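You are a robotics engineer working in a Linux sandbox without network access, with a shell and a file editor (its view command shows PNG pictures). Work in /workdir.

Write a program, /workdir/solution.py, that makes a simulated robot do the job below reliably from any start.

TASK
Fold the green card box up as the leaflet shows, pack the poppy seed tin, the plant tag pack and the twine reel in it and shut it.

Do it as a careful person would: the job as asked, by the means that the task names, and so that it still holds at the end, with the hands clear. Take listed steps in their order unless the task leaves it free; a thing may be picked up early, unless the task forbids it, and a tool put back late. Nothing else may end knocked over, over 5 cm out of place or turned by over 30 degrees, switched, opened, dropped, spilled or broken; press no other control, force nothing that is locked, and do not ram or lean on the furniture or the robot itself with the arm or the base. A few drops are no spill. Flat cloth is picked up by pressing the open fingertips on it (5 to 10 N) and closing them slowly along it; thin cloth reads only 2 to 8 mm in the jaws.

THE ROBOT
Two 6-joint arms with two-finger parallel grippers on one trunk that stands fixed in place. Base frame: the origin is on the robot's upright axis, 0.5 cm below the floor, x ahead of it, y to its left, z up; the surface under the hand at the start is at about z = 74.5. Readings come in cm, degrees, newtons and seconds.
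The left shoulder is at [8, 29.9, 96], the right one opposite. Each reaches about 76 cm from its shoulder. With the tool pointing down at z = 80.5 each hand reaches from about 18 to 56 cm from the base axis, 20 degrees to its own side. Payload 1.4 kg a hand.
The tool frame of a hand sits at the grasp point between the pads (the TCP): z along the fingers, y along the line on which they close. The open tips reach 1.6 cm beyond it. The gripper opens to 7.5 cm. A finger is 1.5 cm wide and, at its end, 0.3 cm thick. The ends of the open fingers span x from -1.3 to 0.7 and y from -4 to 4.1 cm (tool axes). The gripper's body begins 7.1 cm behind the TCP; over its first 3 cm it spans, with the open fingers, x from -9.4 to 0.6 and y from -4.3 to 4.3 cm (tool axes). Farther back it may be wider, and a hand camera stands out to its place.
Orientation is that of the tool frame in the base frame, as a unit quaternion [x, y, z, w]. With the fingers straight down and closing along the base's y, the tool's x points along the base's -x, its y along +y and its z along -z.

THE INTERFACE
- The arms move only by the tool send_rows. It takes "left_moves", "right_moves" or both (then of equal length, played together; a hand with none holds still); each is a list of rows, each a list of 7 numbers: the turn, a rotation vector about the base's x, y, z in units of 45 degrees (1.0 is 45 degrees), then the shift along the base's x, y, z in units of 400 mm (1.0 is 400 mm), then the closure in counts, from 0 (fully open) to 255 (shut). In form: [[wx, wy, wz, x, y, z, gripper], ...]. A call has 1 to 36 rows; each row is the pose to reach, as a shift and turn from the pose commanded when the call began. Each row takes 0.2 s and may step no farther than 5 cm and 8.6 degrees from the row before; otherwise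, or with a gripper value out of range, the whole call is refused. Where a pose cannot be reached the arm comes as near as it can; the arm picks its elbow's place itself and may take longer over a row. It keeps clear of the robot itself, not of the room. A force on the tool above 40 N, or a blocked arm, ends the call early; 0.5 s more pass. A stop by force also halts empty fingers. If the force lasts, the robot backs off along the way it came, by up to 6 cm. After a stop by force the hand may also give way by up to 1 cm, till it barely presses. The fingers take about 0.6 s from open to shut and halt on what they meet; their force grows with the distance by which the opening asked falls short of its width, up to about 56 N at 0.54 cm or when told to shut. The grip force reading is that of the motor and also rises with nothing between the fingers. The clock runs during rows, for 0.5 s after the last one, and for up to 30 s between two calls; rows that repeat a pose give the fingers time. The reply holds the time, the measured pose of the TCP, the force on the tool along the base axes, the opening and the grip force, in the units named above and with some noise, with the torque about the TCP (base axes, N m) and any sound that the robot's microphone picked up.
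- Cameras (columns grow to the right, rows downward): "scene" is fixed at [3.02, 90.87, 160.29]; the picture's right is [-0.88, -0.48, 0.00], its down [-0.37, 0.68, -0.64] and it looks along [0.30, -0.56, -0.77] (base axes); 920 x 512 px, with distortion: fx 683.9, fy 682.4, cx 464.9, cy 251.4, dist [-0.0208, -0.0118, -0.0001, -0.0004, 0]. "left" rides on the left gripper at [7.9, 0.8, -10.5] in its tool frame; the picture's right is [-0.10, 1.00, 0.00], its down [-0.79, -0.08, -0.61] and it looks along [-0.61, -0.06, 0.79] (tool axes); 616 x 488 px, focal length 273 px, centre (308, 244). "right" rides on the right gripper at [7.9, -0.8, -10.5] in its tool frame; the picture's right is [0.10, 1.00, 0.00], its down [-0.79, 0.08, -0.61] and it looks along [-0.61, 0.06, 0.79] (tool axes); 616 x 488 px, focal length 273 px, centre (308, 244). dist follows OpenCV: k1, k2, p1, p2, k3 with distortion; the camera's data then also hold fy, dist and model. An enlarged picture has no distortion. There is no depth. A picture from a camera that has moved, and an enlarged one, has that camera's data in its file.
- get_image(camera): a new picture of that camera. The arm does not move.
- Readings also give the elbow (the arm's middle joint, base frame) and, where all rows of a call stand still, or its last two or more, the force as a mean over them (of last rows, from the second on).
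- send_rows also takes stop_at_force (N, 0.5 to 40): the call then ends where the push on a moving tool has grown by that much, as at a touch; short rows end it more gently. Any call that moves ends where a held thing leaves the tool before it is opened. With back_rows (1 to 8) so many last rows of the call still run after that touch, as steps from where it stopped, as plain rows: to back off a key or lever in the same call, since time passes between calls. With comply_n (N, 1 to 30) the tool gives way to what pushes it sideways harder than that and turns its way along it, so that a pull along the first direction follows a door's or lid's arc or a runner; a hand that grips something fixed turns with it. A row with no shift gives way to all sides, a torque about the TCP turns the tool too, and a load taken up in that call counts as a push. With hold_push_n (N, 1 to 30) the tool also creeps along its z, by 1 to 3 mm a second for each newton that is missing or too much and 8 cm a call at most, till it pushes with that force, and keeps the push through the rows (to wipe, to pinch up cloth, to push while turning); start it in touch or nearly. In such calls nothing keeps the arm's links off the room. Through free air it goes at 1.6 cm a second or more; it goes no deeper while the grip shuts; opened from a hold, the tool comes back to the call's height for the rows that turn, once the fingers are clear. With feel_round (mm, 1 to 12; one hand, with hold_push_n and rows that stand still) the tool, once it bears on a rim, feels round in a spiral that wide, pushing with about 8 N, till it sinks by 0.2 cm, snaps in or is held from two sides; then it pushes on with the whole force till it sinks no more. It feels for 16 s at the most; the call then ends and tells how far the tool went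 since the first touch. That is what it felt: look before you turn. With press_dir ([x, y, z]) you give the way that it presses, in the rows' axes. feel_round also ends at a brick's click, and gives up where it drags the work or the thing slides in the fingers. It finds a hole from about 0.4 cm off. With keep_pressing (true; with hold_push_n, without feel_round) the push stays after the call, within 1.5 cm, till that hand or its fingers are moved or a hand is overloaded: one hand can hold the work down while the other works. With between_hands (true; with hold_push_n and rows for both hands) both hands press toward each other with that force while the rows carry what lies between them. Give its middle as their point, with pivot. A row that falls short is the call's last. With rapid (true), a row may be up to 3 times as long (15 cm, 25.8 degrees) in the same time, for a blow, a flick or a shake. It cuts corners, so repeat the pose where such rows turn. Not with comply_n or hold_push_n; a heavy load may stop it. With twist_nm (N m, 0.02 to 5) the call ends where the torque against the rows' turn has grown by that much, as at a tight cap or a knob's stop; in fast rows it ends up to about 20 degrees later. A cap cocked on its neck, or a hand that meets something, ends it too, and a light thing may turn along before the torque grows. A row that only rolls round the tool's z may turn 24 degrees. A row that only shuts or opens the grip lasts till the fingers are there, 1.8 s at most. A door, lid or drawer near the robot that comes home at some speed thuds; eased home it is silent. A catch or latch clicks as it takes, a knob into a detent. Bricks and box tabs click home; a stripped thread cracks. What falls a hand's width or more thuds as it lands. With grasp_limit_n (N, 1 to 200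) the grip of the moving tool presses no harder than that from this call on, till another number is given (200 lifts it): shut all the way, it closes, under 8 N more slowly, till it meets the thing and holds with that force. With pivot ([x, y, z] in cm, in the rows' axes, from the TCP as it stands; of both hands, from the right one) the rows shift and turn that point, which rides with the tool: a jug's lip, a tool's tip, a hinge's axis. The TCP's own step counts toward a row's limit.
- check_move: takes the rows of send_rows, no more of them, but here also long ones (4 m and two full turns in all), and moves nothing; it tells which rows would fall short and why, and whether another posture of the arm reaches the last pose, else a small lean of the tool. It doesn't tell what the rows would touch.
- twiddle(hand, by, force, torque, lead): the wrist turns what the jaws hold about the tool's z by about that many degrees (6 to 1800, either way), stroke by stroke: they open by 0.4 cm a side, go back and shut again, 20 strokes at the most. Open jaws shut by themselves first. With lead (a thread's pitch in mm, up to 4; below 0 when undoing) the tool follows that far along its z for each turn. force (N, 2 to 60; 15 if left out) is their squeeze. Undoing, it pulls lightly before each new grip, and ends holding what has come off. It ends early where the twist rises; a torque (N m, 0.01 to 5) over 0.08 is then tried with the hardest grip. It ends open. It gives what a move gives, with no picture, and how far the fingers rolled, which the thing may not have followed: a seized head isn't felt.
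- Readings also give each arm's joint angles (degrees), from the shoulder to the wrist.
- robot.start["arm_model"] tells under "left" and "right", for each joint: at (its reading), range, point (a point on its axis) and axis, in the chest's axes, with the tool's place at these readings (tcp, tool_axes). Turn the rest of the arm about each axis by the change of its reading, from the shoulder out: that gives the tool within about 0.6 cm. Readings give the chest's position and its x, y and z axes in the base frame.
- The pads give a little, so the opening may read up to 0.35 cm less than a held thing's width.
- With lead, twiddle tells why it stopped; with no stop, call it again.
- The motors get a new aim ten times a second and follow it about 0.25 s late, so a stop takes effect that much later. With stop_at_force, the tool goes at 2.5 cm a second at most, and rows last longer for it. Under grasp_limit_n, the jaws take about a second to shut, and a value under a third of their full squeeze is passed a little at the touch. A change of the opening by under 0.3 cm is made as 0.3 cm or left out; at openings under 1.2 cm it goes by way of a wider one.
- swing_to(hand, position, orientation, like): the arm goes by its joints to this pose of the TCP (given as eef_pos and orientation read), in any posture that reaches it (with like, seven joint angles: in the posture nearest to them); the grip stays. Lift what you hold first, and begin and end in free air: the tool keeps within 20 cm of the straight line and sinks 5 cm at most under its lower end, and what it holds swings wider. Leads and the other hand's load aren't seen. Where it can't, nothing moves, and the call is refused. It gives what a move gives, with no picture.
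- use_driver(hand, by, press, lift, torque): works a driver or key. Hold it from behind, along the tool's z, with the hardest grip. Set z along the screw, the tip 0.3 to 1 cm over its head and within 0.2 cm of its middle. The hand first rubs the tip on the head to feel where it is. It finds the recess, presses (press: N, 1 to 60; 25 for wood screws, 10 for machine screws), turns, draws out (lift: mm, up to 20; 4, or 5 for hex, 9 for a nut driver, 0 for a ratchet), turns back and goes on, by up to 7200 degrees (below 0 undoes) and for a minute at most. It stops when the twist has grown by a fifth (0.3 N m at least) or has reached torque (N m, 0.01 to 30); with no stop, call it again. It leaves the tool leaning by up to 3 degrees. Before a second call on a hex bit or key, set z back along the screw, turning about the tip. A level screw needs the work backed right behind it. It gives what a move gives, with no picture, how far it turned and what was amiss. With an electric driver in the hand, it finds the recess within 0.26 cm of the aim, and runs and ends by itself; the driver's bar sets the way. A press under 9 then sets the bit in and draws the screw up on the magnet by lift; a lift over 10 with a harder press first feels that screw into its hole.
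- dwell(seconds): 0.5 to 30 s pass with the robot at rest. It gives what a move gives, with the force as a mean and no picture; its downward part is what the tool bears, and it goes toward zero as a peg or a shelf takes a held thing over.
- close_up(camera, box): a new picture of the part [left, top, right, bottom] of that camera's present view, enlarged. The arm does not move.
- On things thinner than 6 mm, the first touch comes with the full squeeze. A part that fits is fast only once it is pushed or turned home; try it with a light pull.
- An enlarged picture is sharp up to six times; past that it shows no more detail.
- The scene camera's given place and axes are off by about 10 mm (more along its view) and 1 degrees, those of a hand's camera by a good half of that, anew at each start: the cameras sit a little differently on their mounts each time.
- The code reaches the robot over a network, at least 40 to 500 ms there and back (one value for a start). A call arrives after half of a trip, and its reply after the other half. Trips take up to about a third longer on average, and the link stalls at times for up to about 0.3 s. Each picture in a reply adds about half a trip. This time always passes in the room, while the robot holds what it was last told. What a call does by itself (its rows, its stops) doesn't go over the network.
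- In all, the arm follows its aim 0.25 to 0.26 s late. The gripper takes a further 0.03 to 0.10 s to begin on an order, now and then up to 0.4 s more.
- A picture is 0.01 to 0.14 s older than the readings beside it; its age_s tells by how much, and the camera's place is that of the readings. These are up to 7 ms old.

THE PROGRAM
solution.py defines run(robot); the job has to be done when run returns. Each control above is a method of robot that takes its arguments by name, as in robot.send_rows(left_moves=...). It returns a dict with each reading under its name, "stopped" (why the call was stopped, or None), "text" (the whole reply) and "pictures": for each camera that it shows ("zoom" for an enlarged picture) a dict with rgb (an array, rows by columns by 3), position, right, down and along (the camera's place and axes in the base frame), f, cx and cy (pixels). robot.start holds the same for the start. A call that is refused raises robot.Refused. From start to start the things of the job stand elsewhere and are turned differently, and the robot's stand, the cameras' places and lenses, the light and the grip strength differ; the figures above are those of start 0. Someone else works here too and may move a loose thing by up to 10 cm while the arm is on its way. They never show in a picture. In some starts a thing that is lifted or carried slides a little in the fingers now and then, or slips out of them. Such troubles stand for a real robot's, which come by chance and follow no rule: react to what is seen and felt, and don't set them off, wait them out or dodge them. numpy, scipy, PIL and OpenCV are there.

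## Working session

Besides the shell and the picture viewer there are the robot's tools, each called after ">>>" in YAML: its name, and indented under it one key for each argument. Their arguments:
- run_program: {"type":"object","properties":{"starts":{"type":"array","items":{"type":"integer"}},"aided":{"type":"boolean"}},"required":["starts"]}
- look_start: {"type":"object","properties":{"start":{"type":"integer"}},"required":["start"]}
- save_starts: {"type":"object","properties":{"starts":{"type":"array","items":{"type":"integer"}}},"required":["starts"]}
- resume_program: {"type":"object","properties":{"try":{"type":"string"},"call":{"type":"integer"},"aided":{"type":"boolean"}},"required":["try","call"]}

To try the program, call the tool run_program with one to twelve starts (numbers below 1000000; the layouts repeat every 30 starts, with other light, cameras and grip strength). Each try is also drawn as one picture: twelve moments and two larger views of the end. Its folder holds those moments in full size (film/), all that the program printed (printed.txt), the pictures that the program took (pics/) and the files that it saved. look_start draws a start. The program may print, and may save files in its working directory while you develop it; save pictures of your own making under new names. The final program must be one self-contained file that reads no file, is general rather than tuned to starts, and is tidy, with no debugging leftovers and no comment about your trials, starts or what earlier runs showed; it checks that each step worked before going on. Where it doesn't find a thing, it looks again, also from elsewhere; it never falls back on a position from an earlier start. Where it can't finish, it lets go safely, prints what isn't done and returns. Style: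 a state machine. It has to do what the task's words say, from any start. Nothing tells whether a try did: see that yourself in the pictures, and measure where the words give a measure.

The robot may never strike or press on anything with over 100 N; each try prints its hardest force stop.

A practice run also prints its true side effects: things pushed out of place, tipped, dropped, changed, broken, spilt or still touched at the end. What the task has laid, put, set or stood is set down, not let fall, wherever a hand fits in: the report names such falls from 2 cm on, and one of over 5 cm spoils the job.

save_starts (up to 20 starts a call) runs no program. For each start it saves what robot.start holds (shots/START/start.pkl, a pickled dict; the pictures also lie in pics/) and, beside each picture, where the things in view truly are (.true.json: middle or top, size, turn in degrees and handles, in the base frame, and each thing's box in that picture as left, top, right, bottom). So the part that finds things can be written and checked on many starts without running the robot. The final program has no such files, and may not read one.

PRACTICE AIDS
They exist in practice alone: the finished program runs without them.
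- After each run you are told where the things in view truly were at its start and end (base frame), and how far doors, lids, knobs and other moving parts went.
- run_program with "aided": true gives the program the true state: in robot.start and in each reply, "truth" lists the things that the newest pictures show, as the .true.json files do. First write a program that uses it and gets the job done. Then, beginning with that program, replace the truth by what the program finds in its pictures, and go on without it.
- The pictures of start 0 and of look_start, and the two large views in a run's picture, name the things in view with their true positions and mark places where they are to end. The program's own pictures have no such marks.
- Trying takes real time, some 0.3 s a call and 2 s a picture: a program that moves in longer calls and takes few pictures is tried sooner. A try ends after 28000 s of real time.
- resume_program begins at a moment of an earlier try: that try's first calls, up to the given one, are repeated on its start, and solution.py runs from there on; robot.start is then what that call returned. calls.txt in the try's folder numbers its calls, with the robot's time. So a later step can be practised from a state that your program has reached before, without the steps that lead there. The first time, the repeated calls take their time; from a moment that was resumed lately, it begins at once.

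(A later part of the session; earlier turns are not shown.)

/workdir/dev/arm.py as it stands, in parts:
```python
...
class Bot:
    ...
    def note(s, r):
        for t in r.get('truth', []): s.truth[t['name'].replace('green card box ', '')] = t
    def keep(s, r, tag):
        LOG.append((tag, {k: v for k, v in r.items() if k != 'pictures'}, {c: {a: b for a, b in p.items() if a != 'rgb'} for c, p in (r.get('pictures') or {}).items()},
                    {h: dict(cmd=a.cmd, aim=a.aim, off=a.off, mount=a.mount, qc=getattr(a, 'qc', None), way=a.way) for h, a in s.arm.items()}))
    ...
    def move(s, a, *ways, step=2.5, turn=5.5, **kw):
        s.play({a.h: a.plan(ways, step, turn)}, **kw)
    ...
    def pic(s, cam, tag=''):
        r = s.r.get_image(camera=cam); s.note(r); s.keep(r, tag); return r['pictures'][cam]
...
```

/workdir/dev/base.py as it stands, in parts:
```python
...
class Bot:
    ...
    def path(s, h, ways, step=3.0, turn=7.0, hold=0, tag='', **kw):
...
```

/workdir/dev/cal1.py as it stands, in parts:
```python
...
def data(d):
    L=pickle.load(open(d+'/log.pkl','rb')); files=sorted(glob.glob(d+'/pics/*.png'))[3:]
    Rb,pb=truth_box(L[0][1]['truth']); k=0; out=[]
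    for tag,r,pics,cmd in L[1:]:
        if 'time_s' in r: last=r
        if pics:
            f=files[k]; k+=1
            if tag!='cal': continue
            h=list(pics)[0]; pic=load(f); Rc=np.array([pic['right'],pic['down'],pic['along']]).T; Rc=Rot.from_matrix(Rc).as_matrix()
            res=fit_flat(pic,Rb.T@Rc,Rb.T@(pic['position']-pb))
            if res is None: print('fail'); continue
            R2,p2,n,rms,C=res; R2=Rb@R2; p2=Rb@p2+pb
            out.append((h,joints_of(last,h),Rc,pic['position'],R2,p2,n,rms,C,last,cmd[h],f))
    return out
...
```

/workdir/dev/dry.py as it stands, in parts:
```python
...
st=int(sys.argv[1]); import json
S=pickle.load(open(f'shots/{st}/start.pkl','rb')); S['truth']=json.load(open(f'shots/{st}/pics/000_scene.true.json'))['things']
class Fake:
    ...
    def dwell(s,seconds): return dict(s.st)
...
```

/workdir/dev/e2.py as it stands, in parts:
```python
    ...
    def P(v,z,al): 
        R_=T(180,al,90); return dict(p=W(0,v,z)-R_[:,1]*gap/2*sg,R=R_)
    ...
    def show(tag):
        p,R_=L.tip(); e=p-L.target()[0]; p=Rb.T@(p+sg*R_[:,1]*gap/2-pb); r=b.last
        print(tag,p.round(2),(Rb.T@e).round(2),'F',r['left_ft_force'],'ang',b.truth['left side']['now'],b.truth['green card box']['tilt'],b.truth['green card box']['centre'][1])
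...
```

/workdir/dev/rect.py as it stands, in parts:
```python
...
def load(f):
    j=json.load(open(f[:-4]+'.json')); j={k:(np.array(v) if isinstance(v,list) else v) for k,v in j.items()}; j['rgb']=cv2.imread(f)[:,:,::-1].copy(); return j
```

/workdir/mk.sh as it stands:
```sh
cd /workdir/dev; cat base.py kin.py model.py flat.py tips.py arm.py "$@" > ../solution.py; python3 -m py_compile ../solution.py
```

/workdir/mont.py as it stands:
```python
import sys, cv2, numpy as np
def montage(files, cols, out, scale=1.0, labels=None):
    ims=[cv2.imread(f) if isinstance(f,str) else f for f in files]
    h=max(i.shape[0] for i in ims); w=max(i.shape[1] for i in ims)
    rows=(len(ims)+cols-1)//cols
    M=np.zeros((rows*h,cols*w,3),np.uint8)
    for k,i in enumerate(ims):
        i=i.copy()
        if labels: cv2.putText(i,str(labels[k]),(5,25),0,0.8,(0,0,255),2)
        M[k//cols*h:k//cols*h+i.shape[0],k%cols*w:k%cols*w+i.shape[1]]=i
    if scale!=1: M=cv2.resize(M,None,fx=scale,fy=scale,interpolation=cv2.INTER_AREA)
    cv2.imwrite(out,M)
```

>>> run_program:
  starts: [18]
  aided: true

```text
start 18: the program ran to its end; ended at 93 s after 29 calls; force stops 0; side effects: swap box is still touched; picture: runs/014_start18/film.png
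truly, at the start (base frame, cm): green card box middle [41.2, 8.8, 75.0], turned -92.0 degrees; poppy seed tin middle [31.7, -19.6, 76.2], turned -86.0 degrees; green card box inside top [41.4, 8.8, 75.2], turned -92.0 degrees; plant tag pack middle [39.7, -19.0, 76.3], turned -82.0 degrees; twine reel middle [47.7, -18.4, 76.3], turned -86.0 degrees; green card box inner wall middle [26.8, 9.3, 75.0], turned to 0.0 degrees (shut 90.0, open 0.0); green card box wall top middle [29.5, 9.2, 75.0], turned to -0.0 degrees (shut 90.0, open 0.0); green card box front wall middle [32.2, 9.1, 75.0], turned to -0.0 degrees (shut 90.0, open 0.0); goods tray middle [39.7, -19.0, 75.5], turned -86.0 degrees; green card box right front ear middle [31.6, -2.9, 75.0], turned to -0.0 degrees (shut 90.0, open 0.0); green card box right side middle [40.8, -3.2, 75.0], turned to 0.0 degrees (shut 90.0, open 0.0); green card box left front ear middle [32.3, 21.1, 75.0], turned to -0.0 degrees (shut 90.0, open 0.0); green card box left side middle [41.6, 20.8, 75.0], turned to 0.0 degrees (shut 90.0, open 0.0); green card box back wall middle [50.2, 8.5, 75.0], turned to -0.0 degrees (shut 90.0, open 0.0); green card box right back ear middle [49.8, -3.5, 75.0], turned to 0.0 degrees (shut 90.0, open 0.0); green card box left back ear middle [50.5, 20.5, 75.0], turned to 0.0 degrees (shut 90.0, open 0.0)
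truly, at the end (base frame, cm): green card box middle [41.2, 8.9, 75.0], turned -92.0 degrees; poppy seed tin middle [31.7, -19.6, 76.2], turned -86.0 degrees; green card box inside top [41.4, 8.9, 75.2], turned -92.0 degrees; plant tag pack middle [39.7, -19.0, 76.3], turned -82.0 degrees; twine reel middle [47.7, -18.4, 76.3], turned -86.0 degrees; green card box left side middle [41.5, 19.1, 77.4], turned to 76.7 degrees (shut 90.0, open 0.0); green card box back wall middle [50.2, 8.7, 75.0], turned to 0.0 degrees (shut 90.0, open 0.0); green card box front wall middle [32.2, 9.2, 75.0], turned to -0.0 degrees (shut 90.0, open 0.0); green card box right side middle [40.8, -3.1, 75.0], turned to 0.0 degrees (shut 90.0, open 0.0); green card box left back ear middle [50.5, 18.9, 77.3], turned to -1.1 degrees (shut 90.0, open 0.0); green card box wall top middle [29.5, 9.3, 75.0], turned to -0.0 degrees (shut 90.0, open 0.0); green card box left front ear middle [32.3, 19.4, 77.3], turned to -1.1 degrees (shut 90.0, open 0.0); green card box right back ear middle [49.8, -3.3, 75.0], turned to 0.0 degrees (shut 90.0, open 0.0); green card box right front ear middle [31.6, -2.8, 75.1], turned to -0.0 degrees (shut 90.0, open 0.0); green card box inner wall middle [26.8, 9.3, 75.0], turned to 0.0 degrees (shut 90.0, open 0.0); green card box lid middle [58.7, 8.4, 75.0], turned to -0.0 degrees (shut 90.0, open 0.0)
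truly, parts that move: green card box inner wall turns from 90 (shut) to 0 (open) degrees: 0 at the start, 0 to 0 on the way, 0 at the end; green card box wall top turns from 90 (shut) to 0 (open) degrees: -0 at the start, -0 to -0 on the way, -0 at the end; green card box front wall turns from 90 (shut) to 0 (open) degrees: -0 at the start, -0 to -0 on the way, -0 at the end; green card box right front ear turns from 90 (shut) to 0 (open) degrees: -0 at the start, -0 to -0 on the way, -0 at the end; green card box right side turns from 90 (shut) to 0 (open) degrees: 0 at the start, 0 to 0 on the way, 0 at the end; green card box left front ear turns from 90 (shut) to 0 (open) degrees: -0 at the start, -11.1 to -0 on the way, -1.1 at the end; green card box left side turns from 90 (shut) to 0 (open) degrees: 0 at the start, 0 to 140.4 on the way, 76.7 at the end; green card box back wall turns from 90 (shut) to 0 (open) degrees: -0 at the start, -0 to -0 on the way, 0 at the end
push [-0.37 13.74 -0.02] [-0.33 -0.25  0.2 ] F [-3.7, 12.4, 4.1] ang 0.0 0 8.8
th 48 [-0.27 11.27  2.99] [-0.22 -1.24 -0.1 ] F [-0.9, 2.8, -2.2] ang 12.3 0 8.8
relax [ 0.15 16.48  1.72] [ 0.15 -0.51 -0.21] F [0.0, -1.0, 0.2] ang 12.2 0 8.8
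scoop [ 0.15 15.01  0.53] [0.15 0.01 0.33] F [2.9, 0.7, -1.3] ang 12.2 0 8.8
th 45 [-0.51 12.31  2.7 ] [-0.51 -0.25  0.36] F [3.2, 4.9, -4.0] ang 47.5 0 8.8
   rel [ 0.11 13.62  0.38] [ 0.11  0.28 -0.2 ] F [-2.9, -1.1, 2.4] ang 21.0 0 8.8
th 60 [-0.63 11.49  2.83] [-0.63 -0.36 -0.17] F [3.1, 5.7, -5.1] ang 58.5 0 8.8
   rel [ 0.04 13.45  0.77] [ 0.04  0.17 -0.12] F [-4.0, -2.1, 1.8] ang 26.9 0 8.8
th 75 [-0.54 10.8   3.06] [-0.54 -0.21 -0.41] F [3.3, 6.7, -2.9] ang 71.7 0 8.9
   rel [-0.1  13.12  1.02] [-0.1  -0.06 -0.18] F [-2.1, -1.7, 2.2] ang 34.2 0 8.9
th 90 [-0.51  9.84  3.18] [-0.51 -0.22 -0.52] F [3.4, 5.5, -2.3] ang 88.9 0 8.9
  wait [-0.35  9.42  3.69] [-0.35 -0.64 -0.01] F [3.3, 5.3, -1.5] ang 97.0 0 8.9
   rel [ 0.22 12.89  1.52] [ 0.22 -0.17  0.01] F [-0.5, -1.3, 1.6] ang 55.6 0 8.9
th 105 [-0.45  8.82  3.31] [-0.45 -0.27 -0.37] F [2.7, 3.5, -1.2] ang 108.0 0 8.9
   rel [ 0.04 12.73  1.77] [ 0.04 -0.19 -0.03] F [-3.2, -3.0, 1.0] ang 58.3 0 8.9
th 120 [-0.56  7.99  2.96] [-0.56 -0.17 -0.45] F [2.4, 5.3, -0.3] ang 121.9 0 8.9
   rel [ 0.02 12.22  2.68] [ 0.02 -0.12  0.11] F [-4.0, -1.5, 0.8] ang 63.8 0 8.9
th 140 [-0.38  7.44  2.29] [-0.38  0.35 -0.39] F [-1.5, 5.1, 4.9] ang 135.4 0 8.9
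   rel [ 0.06 11.72  2.97] [ 0.06 -0.13 -0.03] F [-2.7, -1.6, 1.2] ang 70.9 0 8.9
th 160 [-0.28  7.26  2.03] [-0.28  0.94  0.39] F [-0.4, 6.7, 10.1] ang 140.4 0 8.9
   rel [ 0.05 11.33  3.31] [ 0.05  0.02 -0.03] F [-3.5, -2.1, 1.5] ang 76.7 0 8.9
relax [ 0.27 17.17  3.17] [0.27 0.17 0.17] F [-3.5, -2.8, 2.2] ang 76.7 0 8.9
wait [ 0.24 17.17  3.19] [0.24 0.17 0.19] F [-2.9, -1.5, 0.8] ang 76.7 0 8.9
```

```bash
cd /workdir && python3 - <<'EOF'
s=open('dev/e2.py').read()
i=s.index("    th0=10")
s=s[:i]+'''    th0=10; th=118; r=3.7
    def at(x,ft): 
        t=math.radians(x); return dict(**P(9.66+r*math.cos(t)+.4*math.sin(t),max(.2,r*math.sin(t)-.4*math.cos(t)),50),force=Rb@[0,-ft*math.sin(t),ft*math.cos(t)])
    for wait in (0,3,6,12,30,60):
        b.move(L,*[at(x,4*(x>th-30)) for x in list(np.arange(th0,th,10))+[th]],hold=1); show('th %s'%th)
        out=[]
        while wait>0:
            b.last=b.r.dwell(seconds=min(wait,10)); b.note(b.last); wait-=10; out.append(b.truth['left side']['now'])
        print('   held',out)
        th0=50
        b.move(L,*[at(x,0) for x in np.arange(th,th0,-10)],hold=1); show('   rel')
    b.move(L,dict(**P(17,3,50),force=[0,0,0],n=3),hold=2); show('relax')
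    b.last=b.r.dwell(seconds=30); b.note(b.last); show('wait')
    b.pic('left')
'''
open('dev/e2.py','w').write(s)
EOF
bash mk.sh e2.py && python3 dev/dry.py 18
```

```text
ok 22 calls 53 s
```

>>> run_program:
  starts: [18]
  aided: true

```text
start 18: the program ran to its end; ended at 201 s after 37 calls; force stops 0; side effects: swap box is still touched; picture: runs/015_start18/film.png
truly, at the start (base frame, cm): green card box middle [41.2, 8.8, 75.0], turned -92.0 degrees; poppy seed tin middle [31.7, -19.6, 76.2], turned -86.0 degrees; green card box inside top [41.4, 8.8, 75.2], turned -92.0 degrees; plant tag pack middle [39.7, -19.0, 76.3], turned -82.0 degrees; twine reel middle [47.7, -18.4, 76.3], turned -86.0 degrees; green card box inner wall middle [26.8, 9.3, 75.0], turned to 0.0 degrees (shut 90.0, open 0.0); green card box wall top middle [29.5, 9.2, 75.0], turned to -0.0 degrees (shut 90.0, open 0.0); green card box front wall middle [32.2, 9.1, 75.0], turned to -0.0 degrees (shut 90.0, open 0.0); goods tray middle [39.7, -19.0, 75.5], turned -86.0 degrees; green card box right front ear middle [31.6, -2.9, 75.0], turned to -0.0 degrees (shut 90.0, open 0.0); green card box right side middle [40.8, -3.2, 75.0], turned to 0.0 degrees (shut 90.0, open 0.0); green card box left front ear middle [32.3, 21.1, 75.0], turned to -0.0 degrees (shut 90.0, open 0.0); green card box left side middle [41.6, 20.8, 75.0], turned to 0.0 degrees (shut 90.0, open 0.0); green card box back wall middle [50.2, 8.5, 75.0], turned to -0.0 degrees (shut 90.0, open 0.0); green card box right back ear middle [49.8, -3.5, 75.0], turned to 0.0 degrees (shut 90.0, open 0.0); green card box left back ear middle [50.5, 20.5, 75.0], turned to 0.0 degrees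 (shut 90.0, open 0.0)
truly, at the end (base frame, cm): green card box middle [41.2, 9.0, 75.0], turned -92.0 degrees; poppy seed tin middle [31.7, -19.6, 76.2], turned -86.0 degrees; green card box inside top [41.4, 9.0, 75.2], turned -92.0 degrees; plant tag pack middle [39.7, -19.0, 76.3], turned -82.0 degrees; twine reel middle [47.7, -18.4, 76.3], turned -86.0 degrees; green card box left side middle [41.5, 19.3, 77.3], turned to 71.9 degrees (shut 90.0, open 0.0); green card box back wall middle [50.2, 8.7, 75.0], turned to 0.0 degrees (shut 90.0, open 0.0); green card box front wall middle [32.2, 9.2, 75.0], turned to -0.0 degrees (shut 90.0, open 0.0); green card box right side middle [40.9, -3.0, 75.0], turned to 0.0 degrees (shut 90.0, open 0.0); green card box left back ear middle [50.5, 19.1, 77.3], turned to 0.0 degrees (shut 90.0, open 0.0); green card box wall top middle [29.5, 9.3, 75.0], turned to -0.0 degrees (shut 90.0, open 0.0); green card box left front ear middle [32.3, 19.6, 77.3], turned to 0.0 degrees (shut 90.0, open 0.0); green card box right back ear middle [49.8, -3.3, 75.0], turned to 0.0 degrees (shut 90.0, open 0.0); green card box right front ear middle [31.6, -2.8, 75.1], turned to -0.0 degrees (shut 90.0, open 0.0); green card box inner wall middle [26.9, 9.4, 75.0], turned to -0.0 degrees (shut 90.0, open 0.0); green card box lid middle [58.7, 8.5, 75.0], turned to -0.0 degrees (shut 90.0, open 0.0)
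truly, parts that move: green card box inner wall turns from 90 (shut) to 0 (open) degrees: 0 at the start, 0 to 0 on the way, -0 at the end; green card box wall top turns from 90 (shut) to 0 (open) degrees: -0 at the start, -0 to -0 on the way, -0 at the end; green card box front wall turns from 90 (shut) to 0 (open) degrees: -0 at the start, -0 to -0 on the way, -0 at the end; green card box right front ear turns from 90 (shut) to 0 (open) degrees: -0 at the start, -0 to -0 on the way, -0 at the end; green card box right side turns from 90 (shut) to 0 (open) degrees: 0 at the start, 0 to 0 on the way, 0 at the end; green card box left front ear turns from 90 (shut) to 0 (open) degrees: -0 at the start, -0 to -0 on the way, 0 at the end; green card box left side turns from 90 (shut) to 0 (open) degrees: 0 at the start, 0 to 121.6 on the way, 71.9 at the end; green card box back wall turns from 90 (shut) to 0 (open) degrees: -0 at the start, -0 to -0 on the way, 0 at the end
push [-0.39 13.71 -0.04] [-0.35 -0.29  0.17] F [-4.2, 12.4, 4.3] ang 0.0 0 8.8
th 48 [-0.39 12.71  2.92] [-0.36  0.17 -0.33] F [-0.8, 14.4, 2.4] ang 37.9 0 8.8
relax [-0.36 16.53  1.75] [-0.37 -0.46 -0.19] F [0.7, -0.4, 1.2] ang 15.0 0 8.8
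scoop [ 0.31 15.11  0.63] [0.31 0.11 0.43] F [1.6, 1.5, -1.0] ang 15.0 0 8.8
th 118 [-0.17  8.92  2.54] [-0.17  0.65 -0.92] F [5.0, 6.1, -0.2] ang 108.1 0 8.8
   held []
   rel [ 0.05 12.19  2.63] [ 0.05  0.23 -0.29] F [-3.5, -1.3, 1.2] ang 54.6 0 8.8
th 118 [-0.58  8.55  2.77] [-0.58  0.28 -0.68] F [3.4, 5.2, 0.2] ang 114.6 0 8.8
   held [115.3]
   rel [ 0.13 12.15  2.92] [ 0.13  0.19 -0.01] F [-3.6, -1.6, 1.6] ang 65.1 0 8.9
th 118 [-0.53  8.21  2.97] [-0.53 -0.07 -0.48] F [2.2, 4.0, -0.1] ang 119.1 0 8.9
   held [119.2]
   rel [-0.02 11.87  2.91] [-0.02 -0.09 -0.01] F [-3.4, -1.3, 1.9] ang 70.0 0 8.9
th 118 [-0.4   8.11  3.1 ] [-0.4  -0.17 -0.36] F [3.1, 4.3, -1.1] ang 119.9 0 8.9
   held [120.0, 120.0]
   rel [ 0.05 11.77  2.88] [ 0.05 -0.19 -0.05] F [-3.7, -1.1, 1.0] ang 70.9 0 8.9
th 118 [-0.56  8.22  2.91] [-0.56 -0.05 -0.55] F [2.7, 4.1, -1.3] ang 119.4 0 8.9
   held [119.6, 119.7, 119.8]
   rel [ 0.1  11.83  2.91] [ 0.1  -0.13 -0.02] F [-3.7, -1.6, 1.2] ang 70.9 0 8.9
th 118 [-0.46  7.98  3.11] [-0.46 -0.3  -0.34] F [1.3, 3.6, -0.5] ang 121.4 0 8.9
   held [121.4, 121.4, 121.5, 121.5, 121.6, 121.6]
   rel [-0.07 11.9   2.94] [-0.07 -0.06  0.02] F [-2.5, -1.7, 1.2] ang 71.9 0 8.9
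relax [ 0.05 16.91  3.12] [ 0.05 -0.09  0.12] F [-3.4, -2.1, 1.7] ang 71.9 0 8.9
wait [ 0.02 16.91  3.06] [ 0.02 -0.09  0.06] F [-3.4, -1.7, 2.1] ang 71.9 0 9.0
```

```bash
cd /workdir && cat dev/rect.py; cat > dev/top.py <<'EOF'
import sys,pickle,json,numpy as np,cv2
sys.path.insert(0,'.')
from mont import montage
ims=[]
for st in map(int,sys.argv[1].split(',')):
    S=pickle.load(open(f'shots/{st}/start.pkl','rb')); T={t['name']:t for t in json.load(open(f'shots/{st}/pics/000_scene.true.json'))['things']}
    z=T['green card box']['centre'][2]; k=3
    X,Y=np.meshgrid(np.arange(95,0,-1/k),np.arange(70,-45,-1/k),indexing='ij'); P=np.stack([X,Y,0*X+z],-1)
    out=np.zeros(X.shape+(3,),np.uint8)
    for cam in ('scene',):
        p=S['pictures'][cam]; R=np.array([p['right'],p['down'],p['along']]).T; d=(P-p['position'])@R
        x=d[...,0]/d[...,2]; y=d[...,1]/d[...,2]; r2=x*x+y*y; D=p.get('dist',[0]*5); f=1+D[0]*r2+D[1]*r2*r2
        out=cv2.remap(p['rgb'][...,::-1].copy(),(x*f*p['f']+p['cx']).astype('f4'),(y*f*p.get('fy',p['f'])+p['cy']).astype('f4'),cv2.INTER_LINEAR)
    for x in (20,40,60): cv2.line(out,(0,(95-x)*k),(12,(95-x)*k),(0,0,255),2); cv2.line(out,(70*k-4,(95-x)*k),(70*k+4,(95-x)*k),(0,0,255),1)
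    cv2.putText(out,str(st),(5,22),0,.7,(0,0,255),2); ims.append(out)
montage(ims,5,'m.png')
EOF
python3 dev/top.py $(seq -s, 0 19)
```

```text
import json,cv2,numpy as np
def load(f):
    j=json.load(open(f[:-4]+'.json')); j={k:(np.array(v) if isinstance(v,list) else v) for k,v in j.items()}; j['rgb']=cv2.imread(f)[:,:,::-1].copy(); return j
```

View /workdir/m.png

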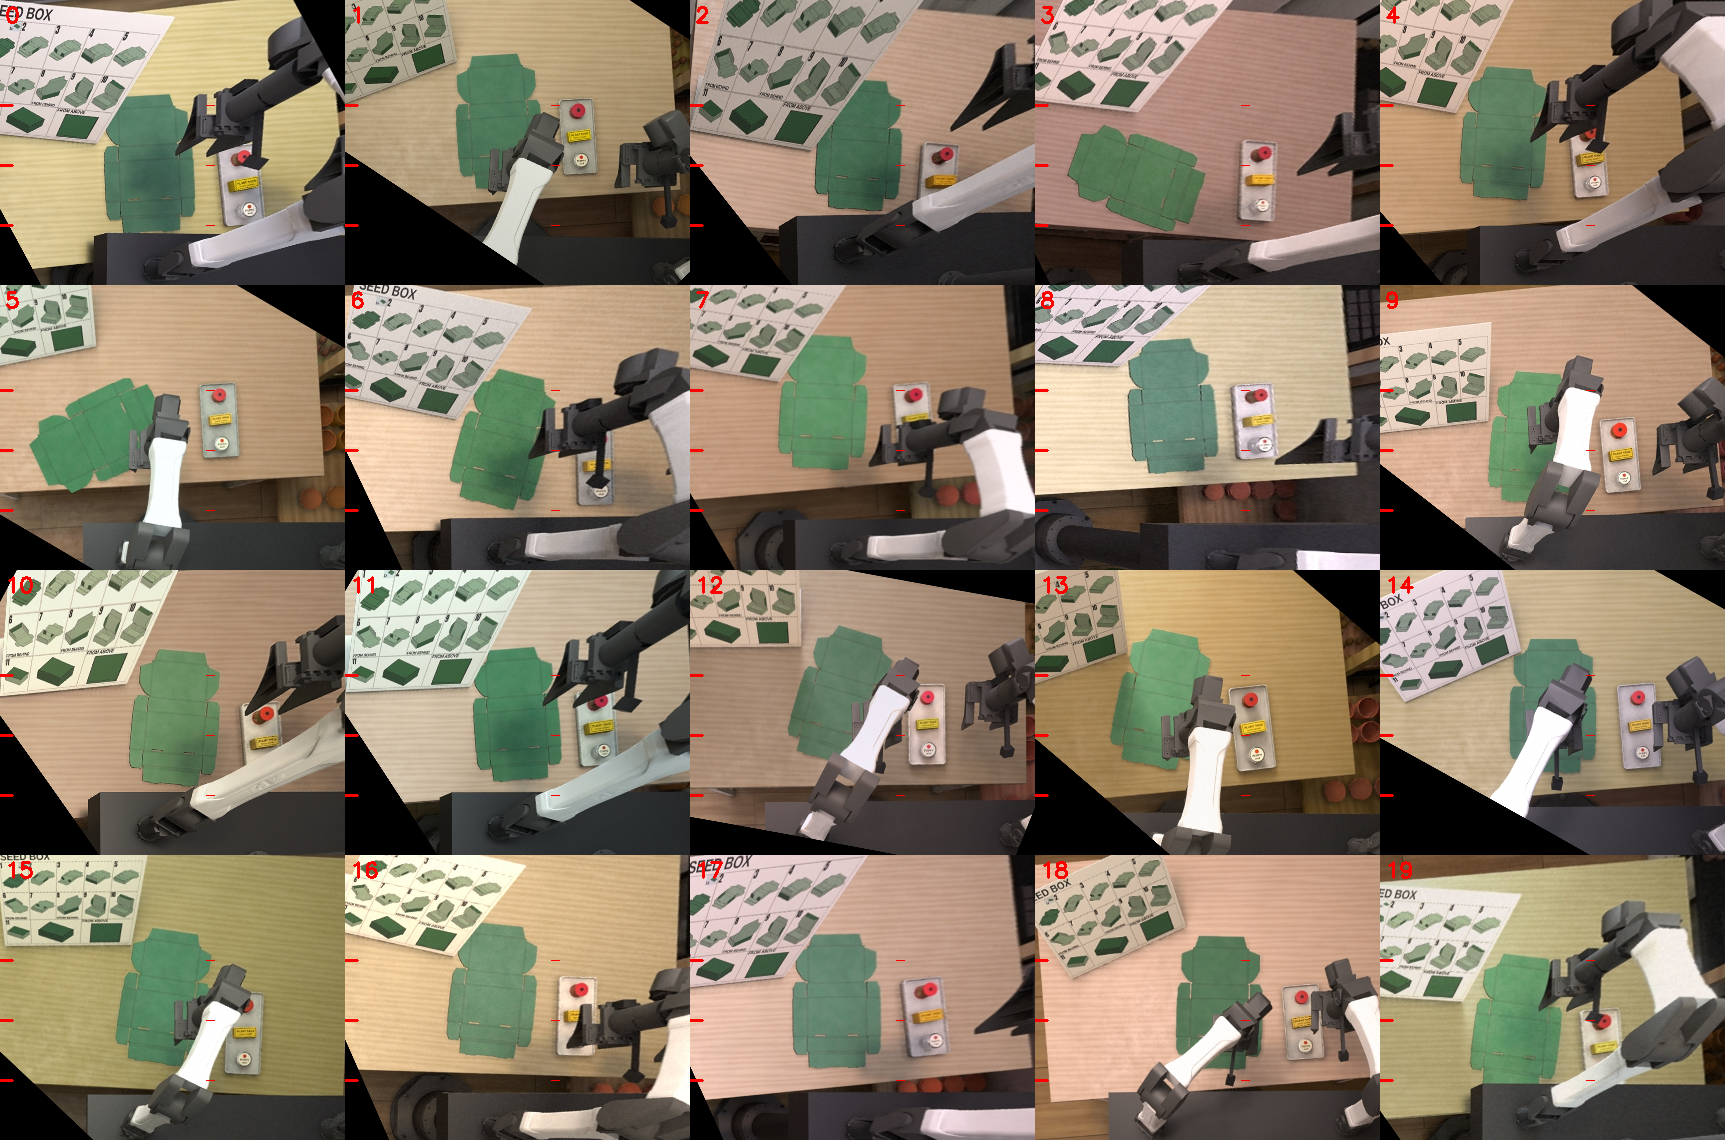

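```bash
cd /workdir && python3 - <<'EOF'
import json
for st in range(30):
    T={t['name']:t for t in json.load(open(f'shots/{st}/pics/000_scene.true.json'))['things']}
    for c in ('left','right'):
        for t in json.load(open(f'shots/{st}/pics/000_{c}.true.json'))['things']: T.setdefault(t['name'],t)
    b=T['green card box']; t=T.get('goods tray',{})
    print(st,b['centre'][:2],b['yaw']+90,'| tray',t.get('centre',[0,0])[:2],t.get('yaw',0)+90,t.get('size',[0,0])[:2])
EOF
head -20 runs/015_start18/calls.txt; python3 - <<'EOF'
import pickle
S=pickle.load(open('/workdir/shots/18/start.pkl','rb')); print([ (j['range']) for j in S['arm_model']['left']['joints']] if 'joints' in S['arm_model']['left'] else S['arm_model']['left'])
EOF
```

```text
0 [35.3, 22.9] 3.0 | tray [33.9, -5.9] 7.0 [12.4, 25.6]
1 [48.8, 17.5] 5.0 | tray [49.4, -8.5] 5.0 [11.3, 25.1]
2 [40.4, 12.1] -5.0 | tray [31.8, -13.7] -6.0 [11.7, 26.6]
3 [39.2, 28.5] 71.0 | tray [0, 0] 90 [0, 0]
4 [45.6, 27.3] -4.0 | tray [0, 0] 90 [0, 0]
5 [47.1, 33.2] 115.0 | tray [0, 0] 90 [0, 0]
6 [37.8, 21.5] -15.0 | tray [33.5, -8.8] 1.0 [11.2, 25.4]
7 [50.1, 26.8] -4.0 | tray [0, 0] 90 [0, 0]
8 [49.3, 24.3] 3.0 | tray [0, 0] 90 [0, 0]
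9 [38.9, 20.1] -6.0 | tray [37.5, -9.4] 4.0 [11.8, 24.7]
10 [40.0, 11.5] -5.0 | tray [36.4, -16.7] 4.0 [12.0, 26.7]
11 [40.2, 14.0] 4.0 | tray [40.5, -12.0] 4.0 [12.3, 24.9]
12 [47.4, 20.6] -17.0 | tray [42.4, -9.4] 0.0 [12.1, 26.7]
13 [48.3, 27.3] -11.0 | tray [0, 0] 90 [0, 0]
14 [44.4, 12.4] -1.0 | tray [42.7, -16.0] 4.0 [12.4, 27.6]
15 [44.6, 17.6] -9.0 | tray [0, 0] 90 [0, 0]
16 [44.9, 21.7] -6.0 | tray [41.6, -6.2] -2.0 [12.3, 26.2]
17 [41.9, 22.7] 0.0 | tray [0, 0] 90 [0, 0]
18 [41.2, 8.8] -2.0 | tray [39.7, -19.0] 4.0 [12.3, 24.6]
19 [34.8, 25.5] -7.0 | tray [0, 0] 90 [0, 0]
20 [42.8, 18.6] -8.0 | tray [35.6, -8.2] -1.0 [11.3, 26.0]
21 [43.7, 16.5] -1.0 | tray [38.7, -10.3] 0.0 [12.0, 26.1]
22 [42.4, 11.8] -25.0 | tray [35.3, -16.5] -2.0 [12.8, 27.7]
23 [44.2, 19.5] 2.0 | tray [0, 0] 90 [0, 0]
24 [48.7, 17.5] -15.0 | tray [0, 0] 90 [0, 0]
25 [32.9, 21.2] 5.0 | tray [33.6, -4.8] 5.0 [12.9, 24.5]
26 [43.7, 12.6] 3.0 | tray [43.6, -13.4] 3.0 [11.7, 24.6]
27 [48.7, 7.3] -7.0 | tray [42.0, -21.2] -4.0 [12.8, 24.5]
28 [40.0, 6.4] -1.0 | tray [36.7, -20.7] -2.0 [11.7, 26.2]
29 [43.4, 13.9] 2.0 | tray [39.6, -12.9] -1.0 [12.3, 28.0]
1 2.8 s send_rows
2 7.0 s send_rows
3 8.8 s send_rows
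4 10.7 s send_rows
5 12.3 s send_rows
6 13.9 s send_rows
7 16.5 s send_rows
8 18.1 s send_rows
9 20.8 s send_rows
10 24.0 s send_rows
11 26.2 s send_rows
12 28.6 s send_rows
13 32.3 s dwell
14 34.5 s send_rows
15 36.9 s send_rows
16 43.5 s dwell
17 45.8 s send_rows
18 48.2 s send_rows
19 58.8 s dwell
20 61.4 s dwell
{'at': [44.91, 17.92, 0.0, 87.9, 73.81, 90.45, 44.3], 'range': [[-148.0, 173.0], [-88.0, 118.0], [0.0, 0.0], [2.0, 175.0], [-88.0, 88.0], [2.0, 178.0], [-118.0, 118.0]], 'point': [[6.0, 30.0, -4.09], [7.41, 28.59, 0.0], [7.41, 28.59, 0.0], [13.17, 22.85, 25.12], [31.02, 5.05, 24.21], [33.85, 2.23, 16.83], [31.09, 5.03, 13.28]], 'axis': [[0.0, 0.0, -1.0], [0.706, 0.7082, 0.0], [0.0, 0.0, 0.0], [0.706, 0.7082, 0.0], [0.706, 0.7082, 0.0], [0.7082, -0.706, 0.0063], [-0.01, -0.0012, 1.0]], 'slides': [False, False, False, False, False, False, False], 'tcp': [26.82, 5.09, 0.14], 'tool_axes': [[-0.9999, 0.0106, -0.01], [0.0106, 0.9999, 0.0013], [0.01, 0.0012, -1.0]]}
```

View /workdir/runs/015_start18/film/04_65s.png

```text
The path /workdir/runs/015_start18/film/04_65s.png does not exist. Please provide a valid path.
```

```bash
cd /workdir && ls runs/015_start18/film; python3 -c "
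import cv2,glob
from mont import montage
f=sorted(glob.glob('runs/015_start18/film/*.png')); print(cv2.imread(f[0]).shape)
montage([f[1],f[3]],2,'m.png',1.0)"
```

```text
00_0s.png
01_12s.png
02_18s.png
03_32s.png
04_59s.png
05_77s.png
06_88s.png
07_113s.png
08_135s.png
09_156s.png
10_166s.png
11_201s.png
(400, 640, 3)
```

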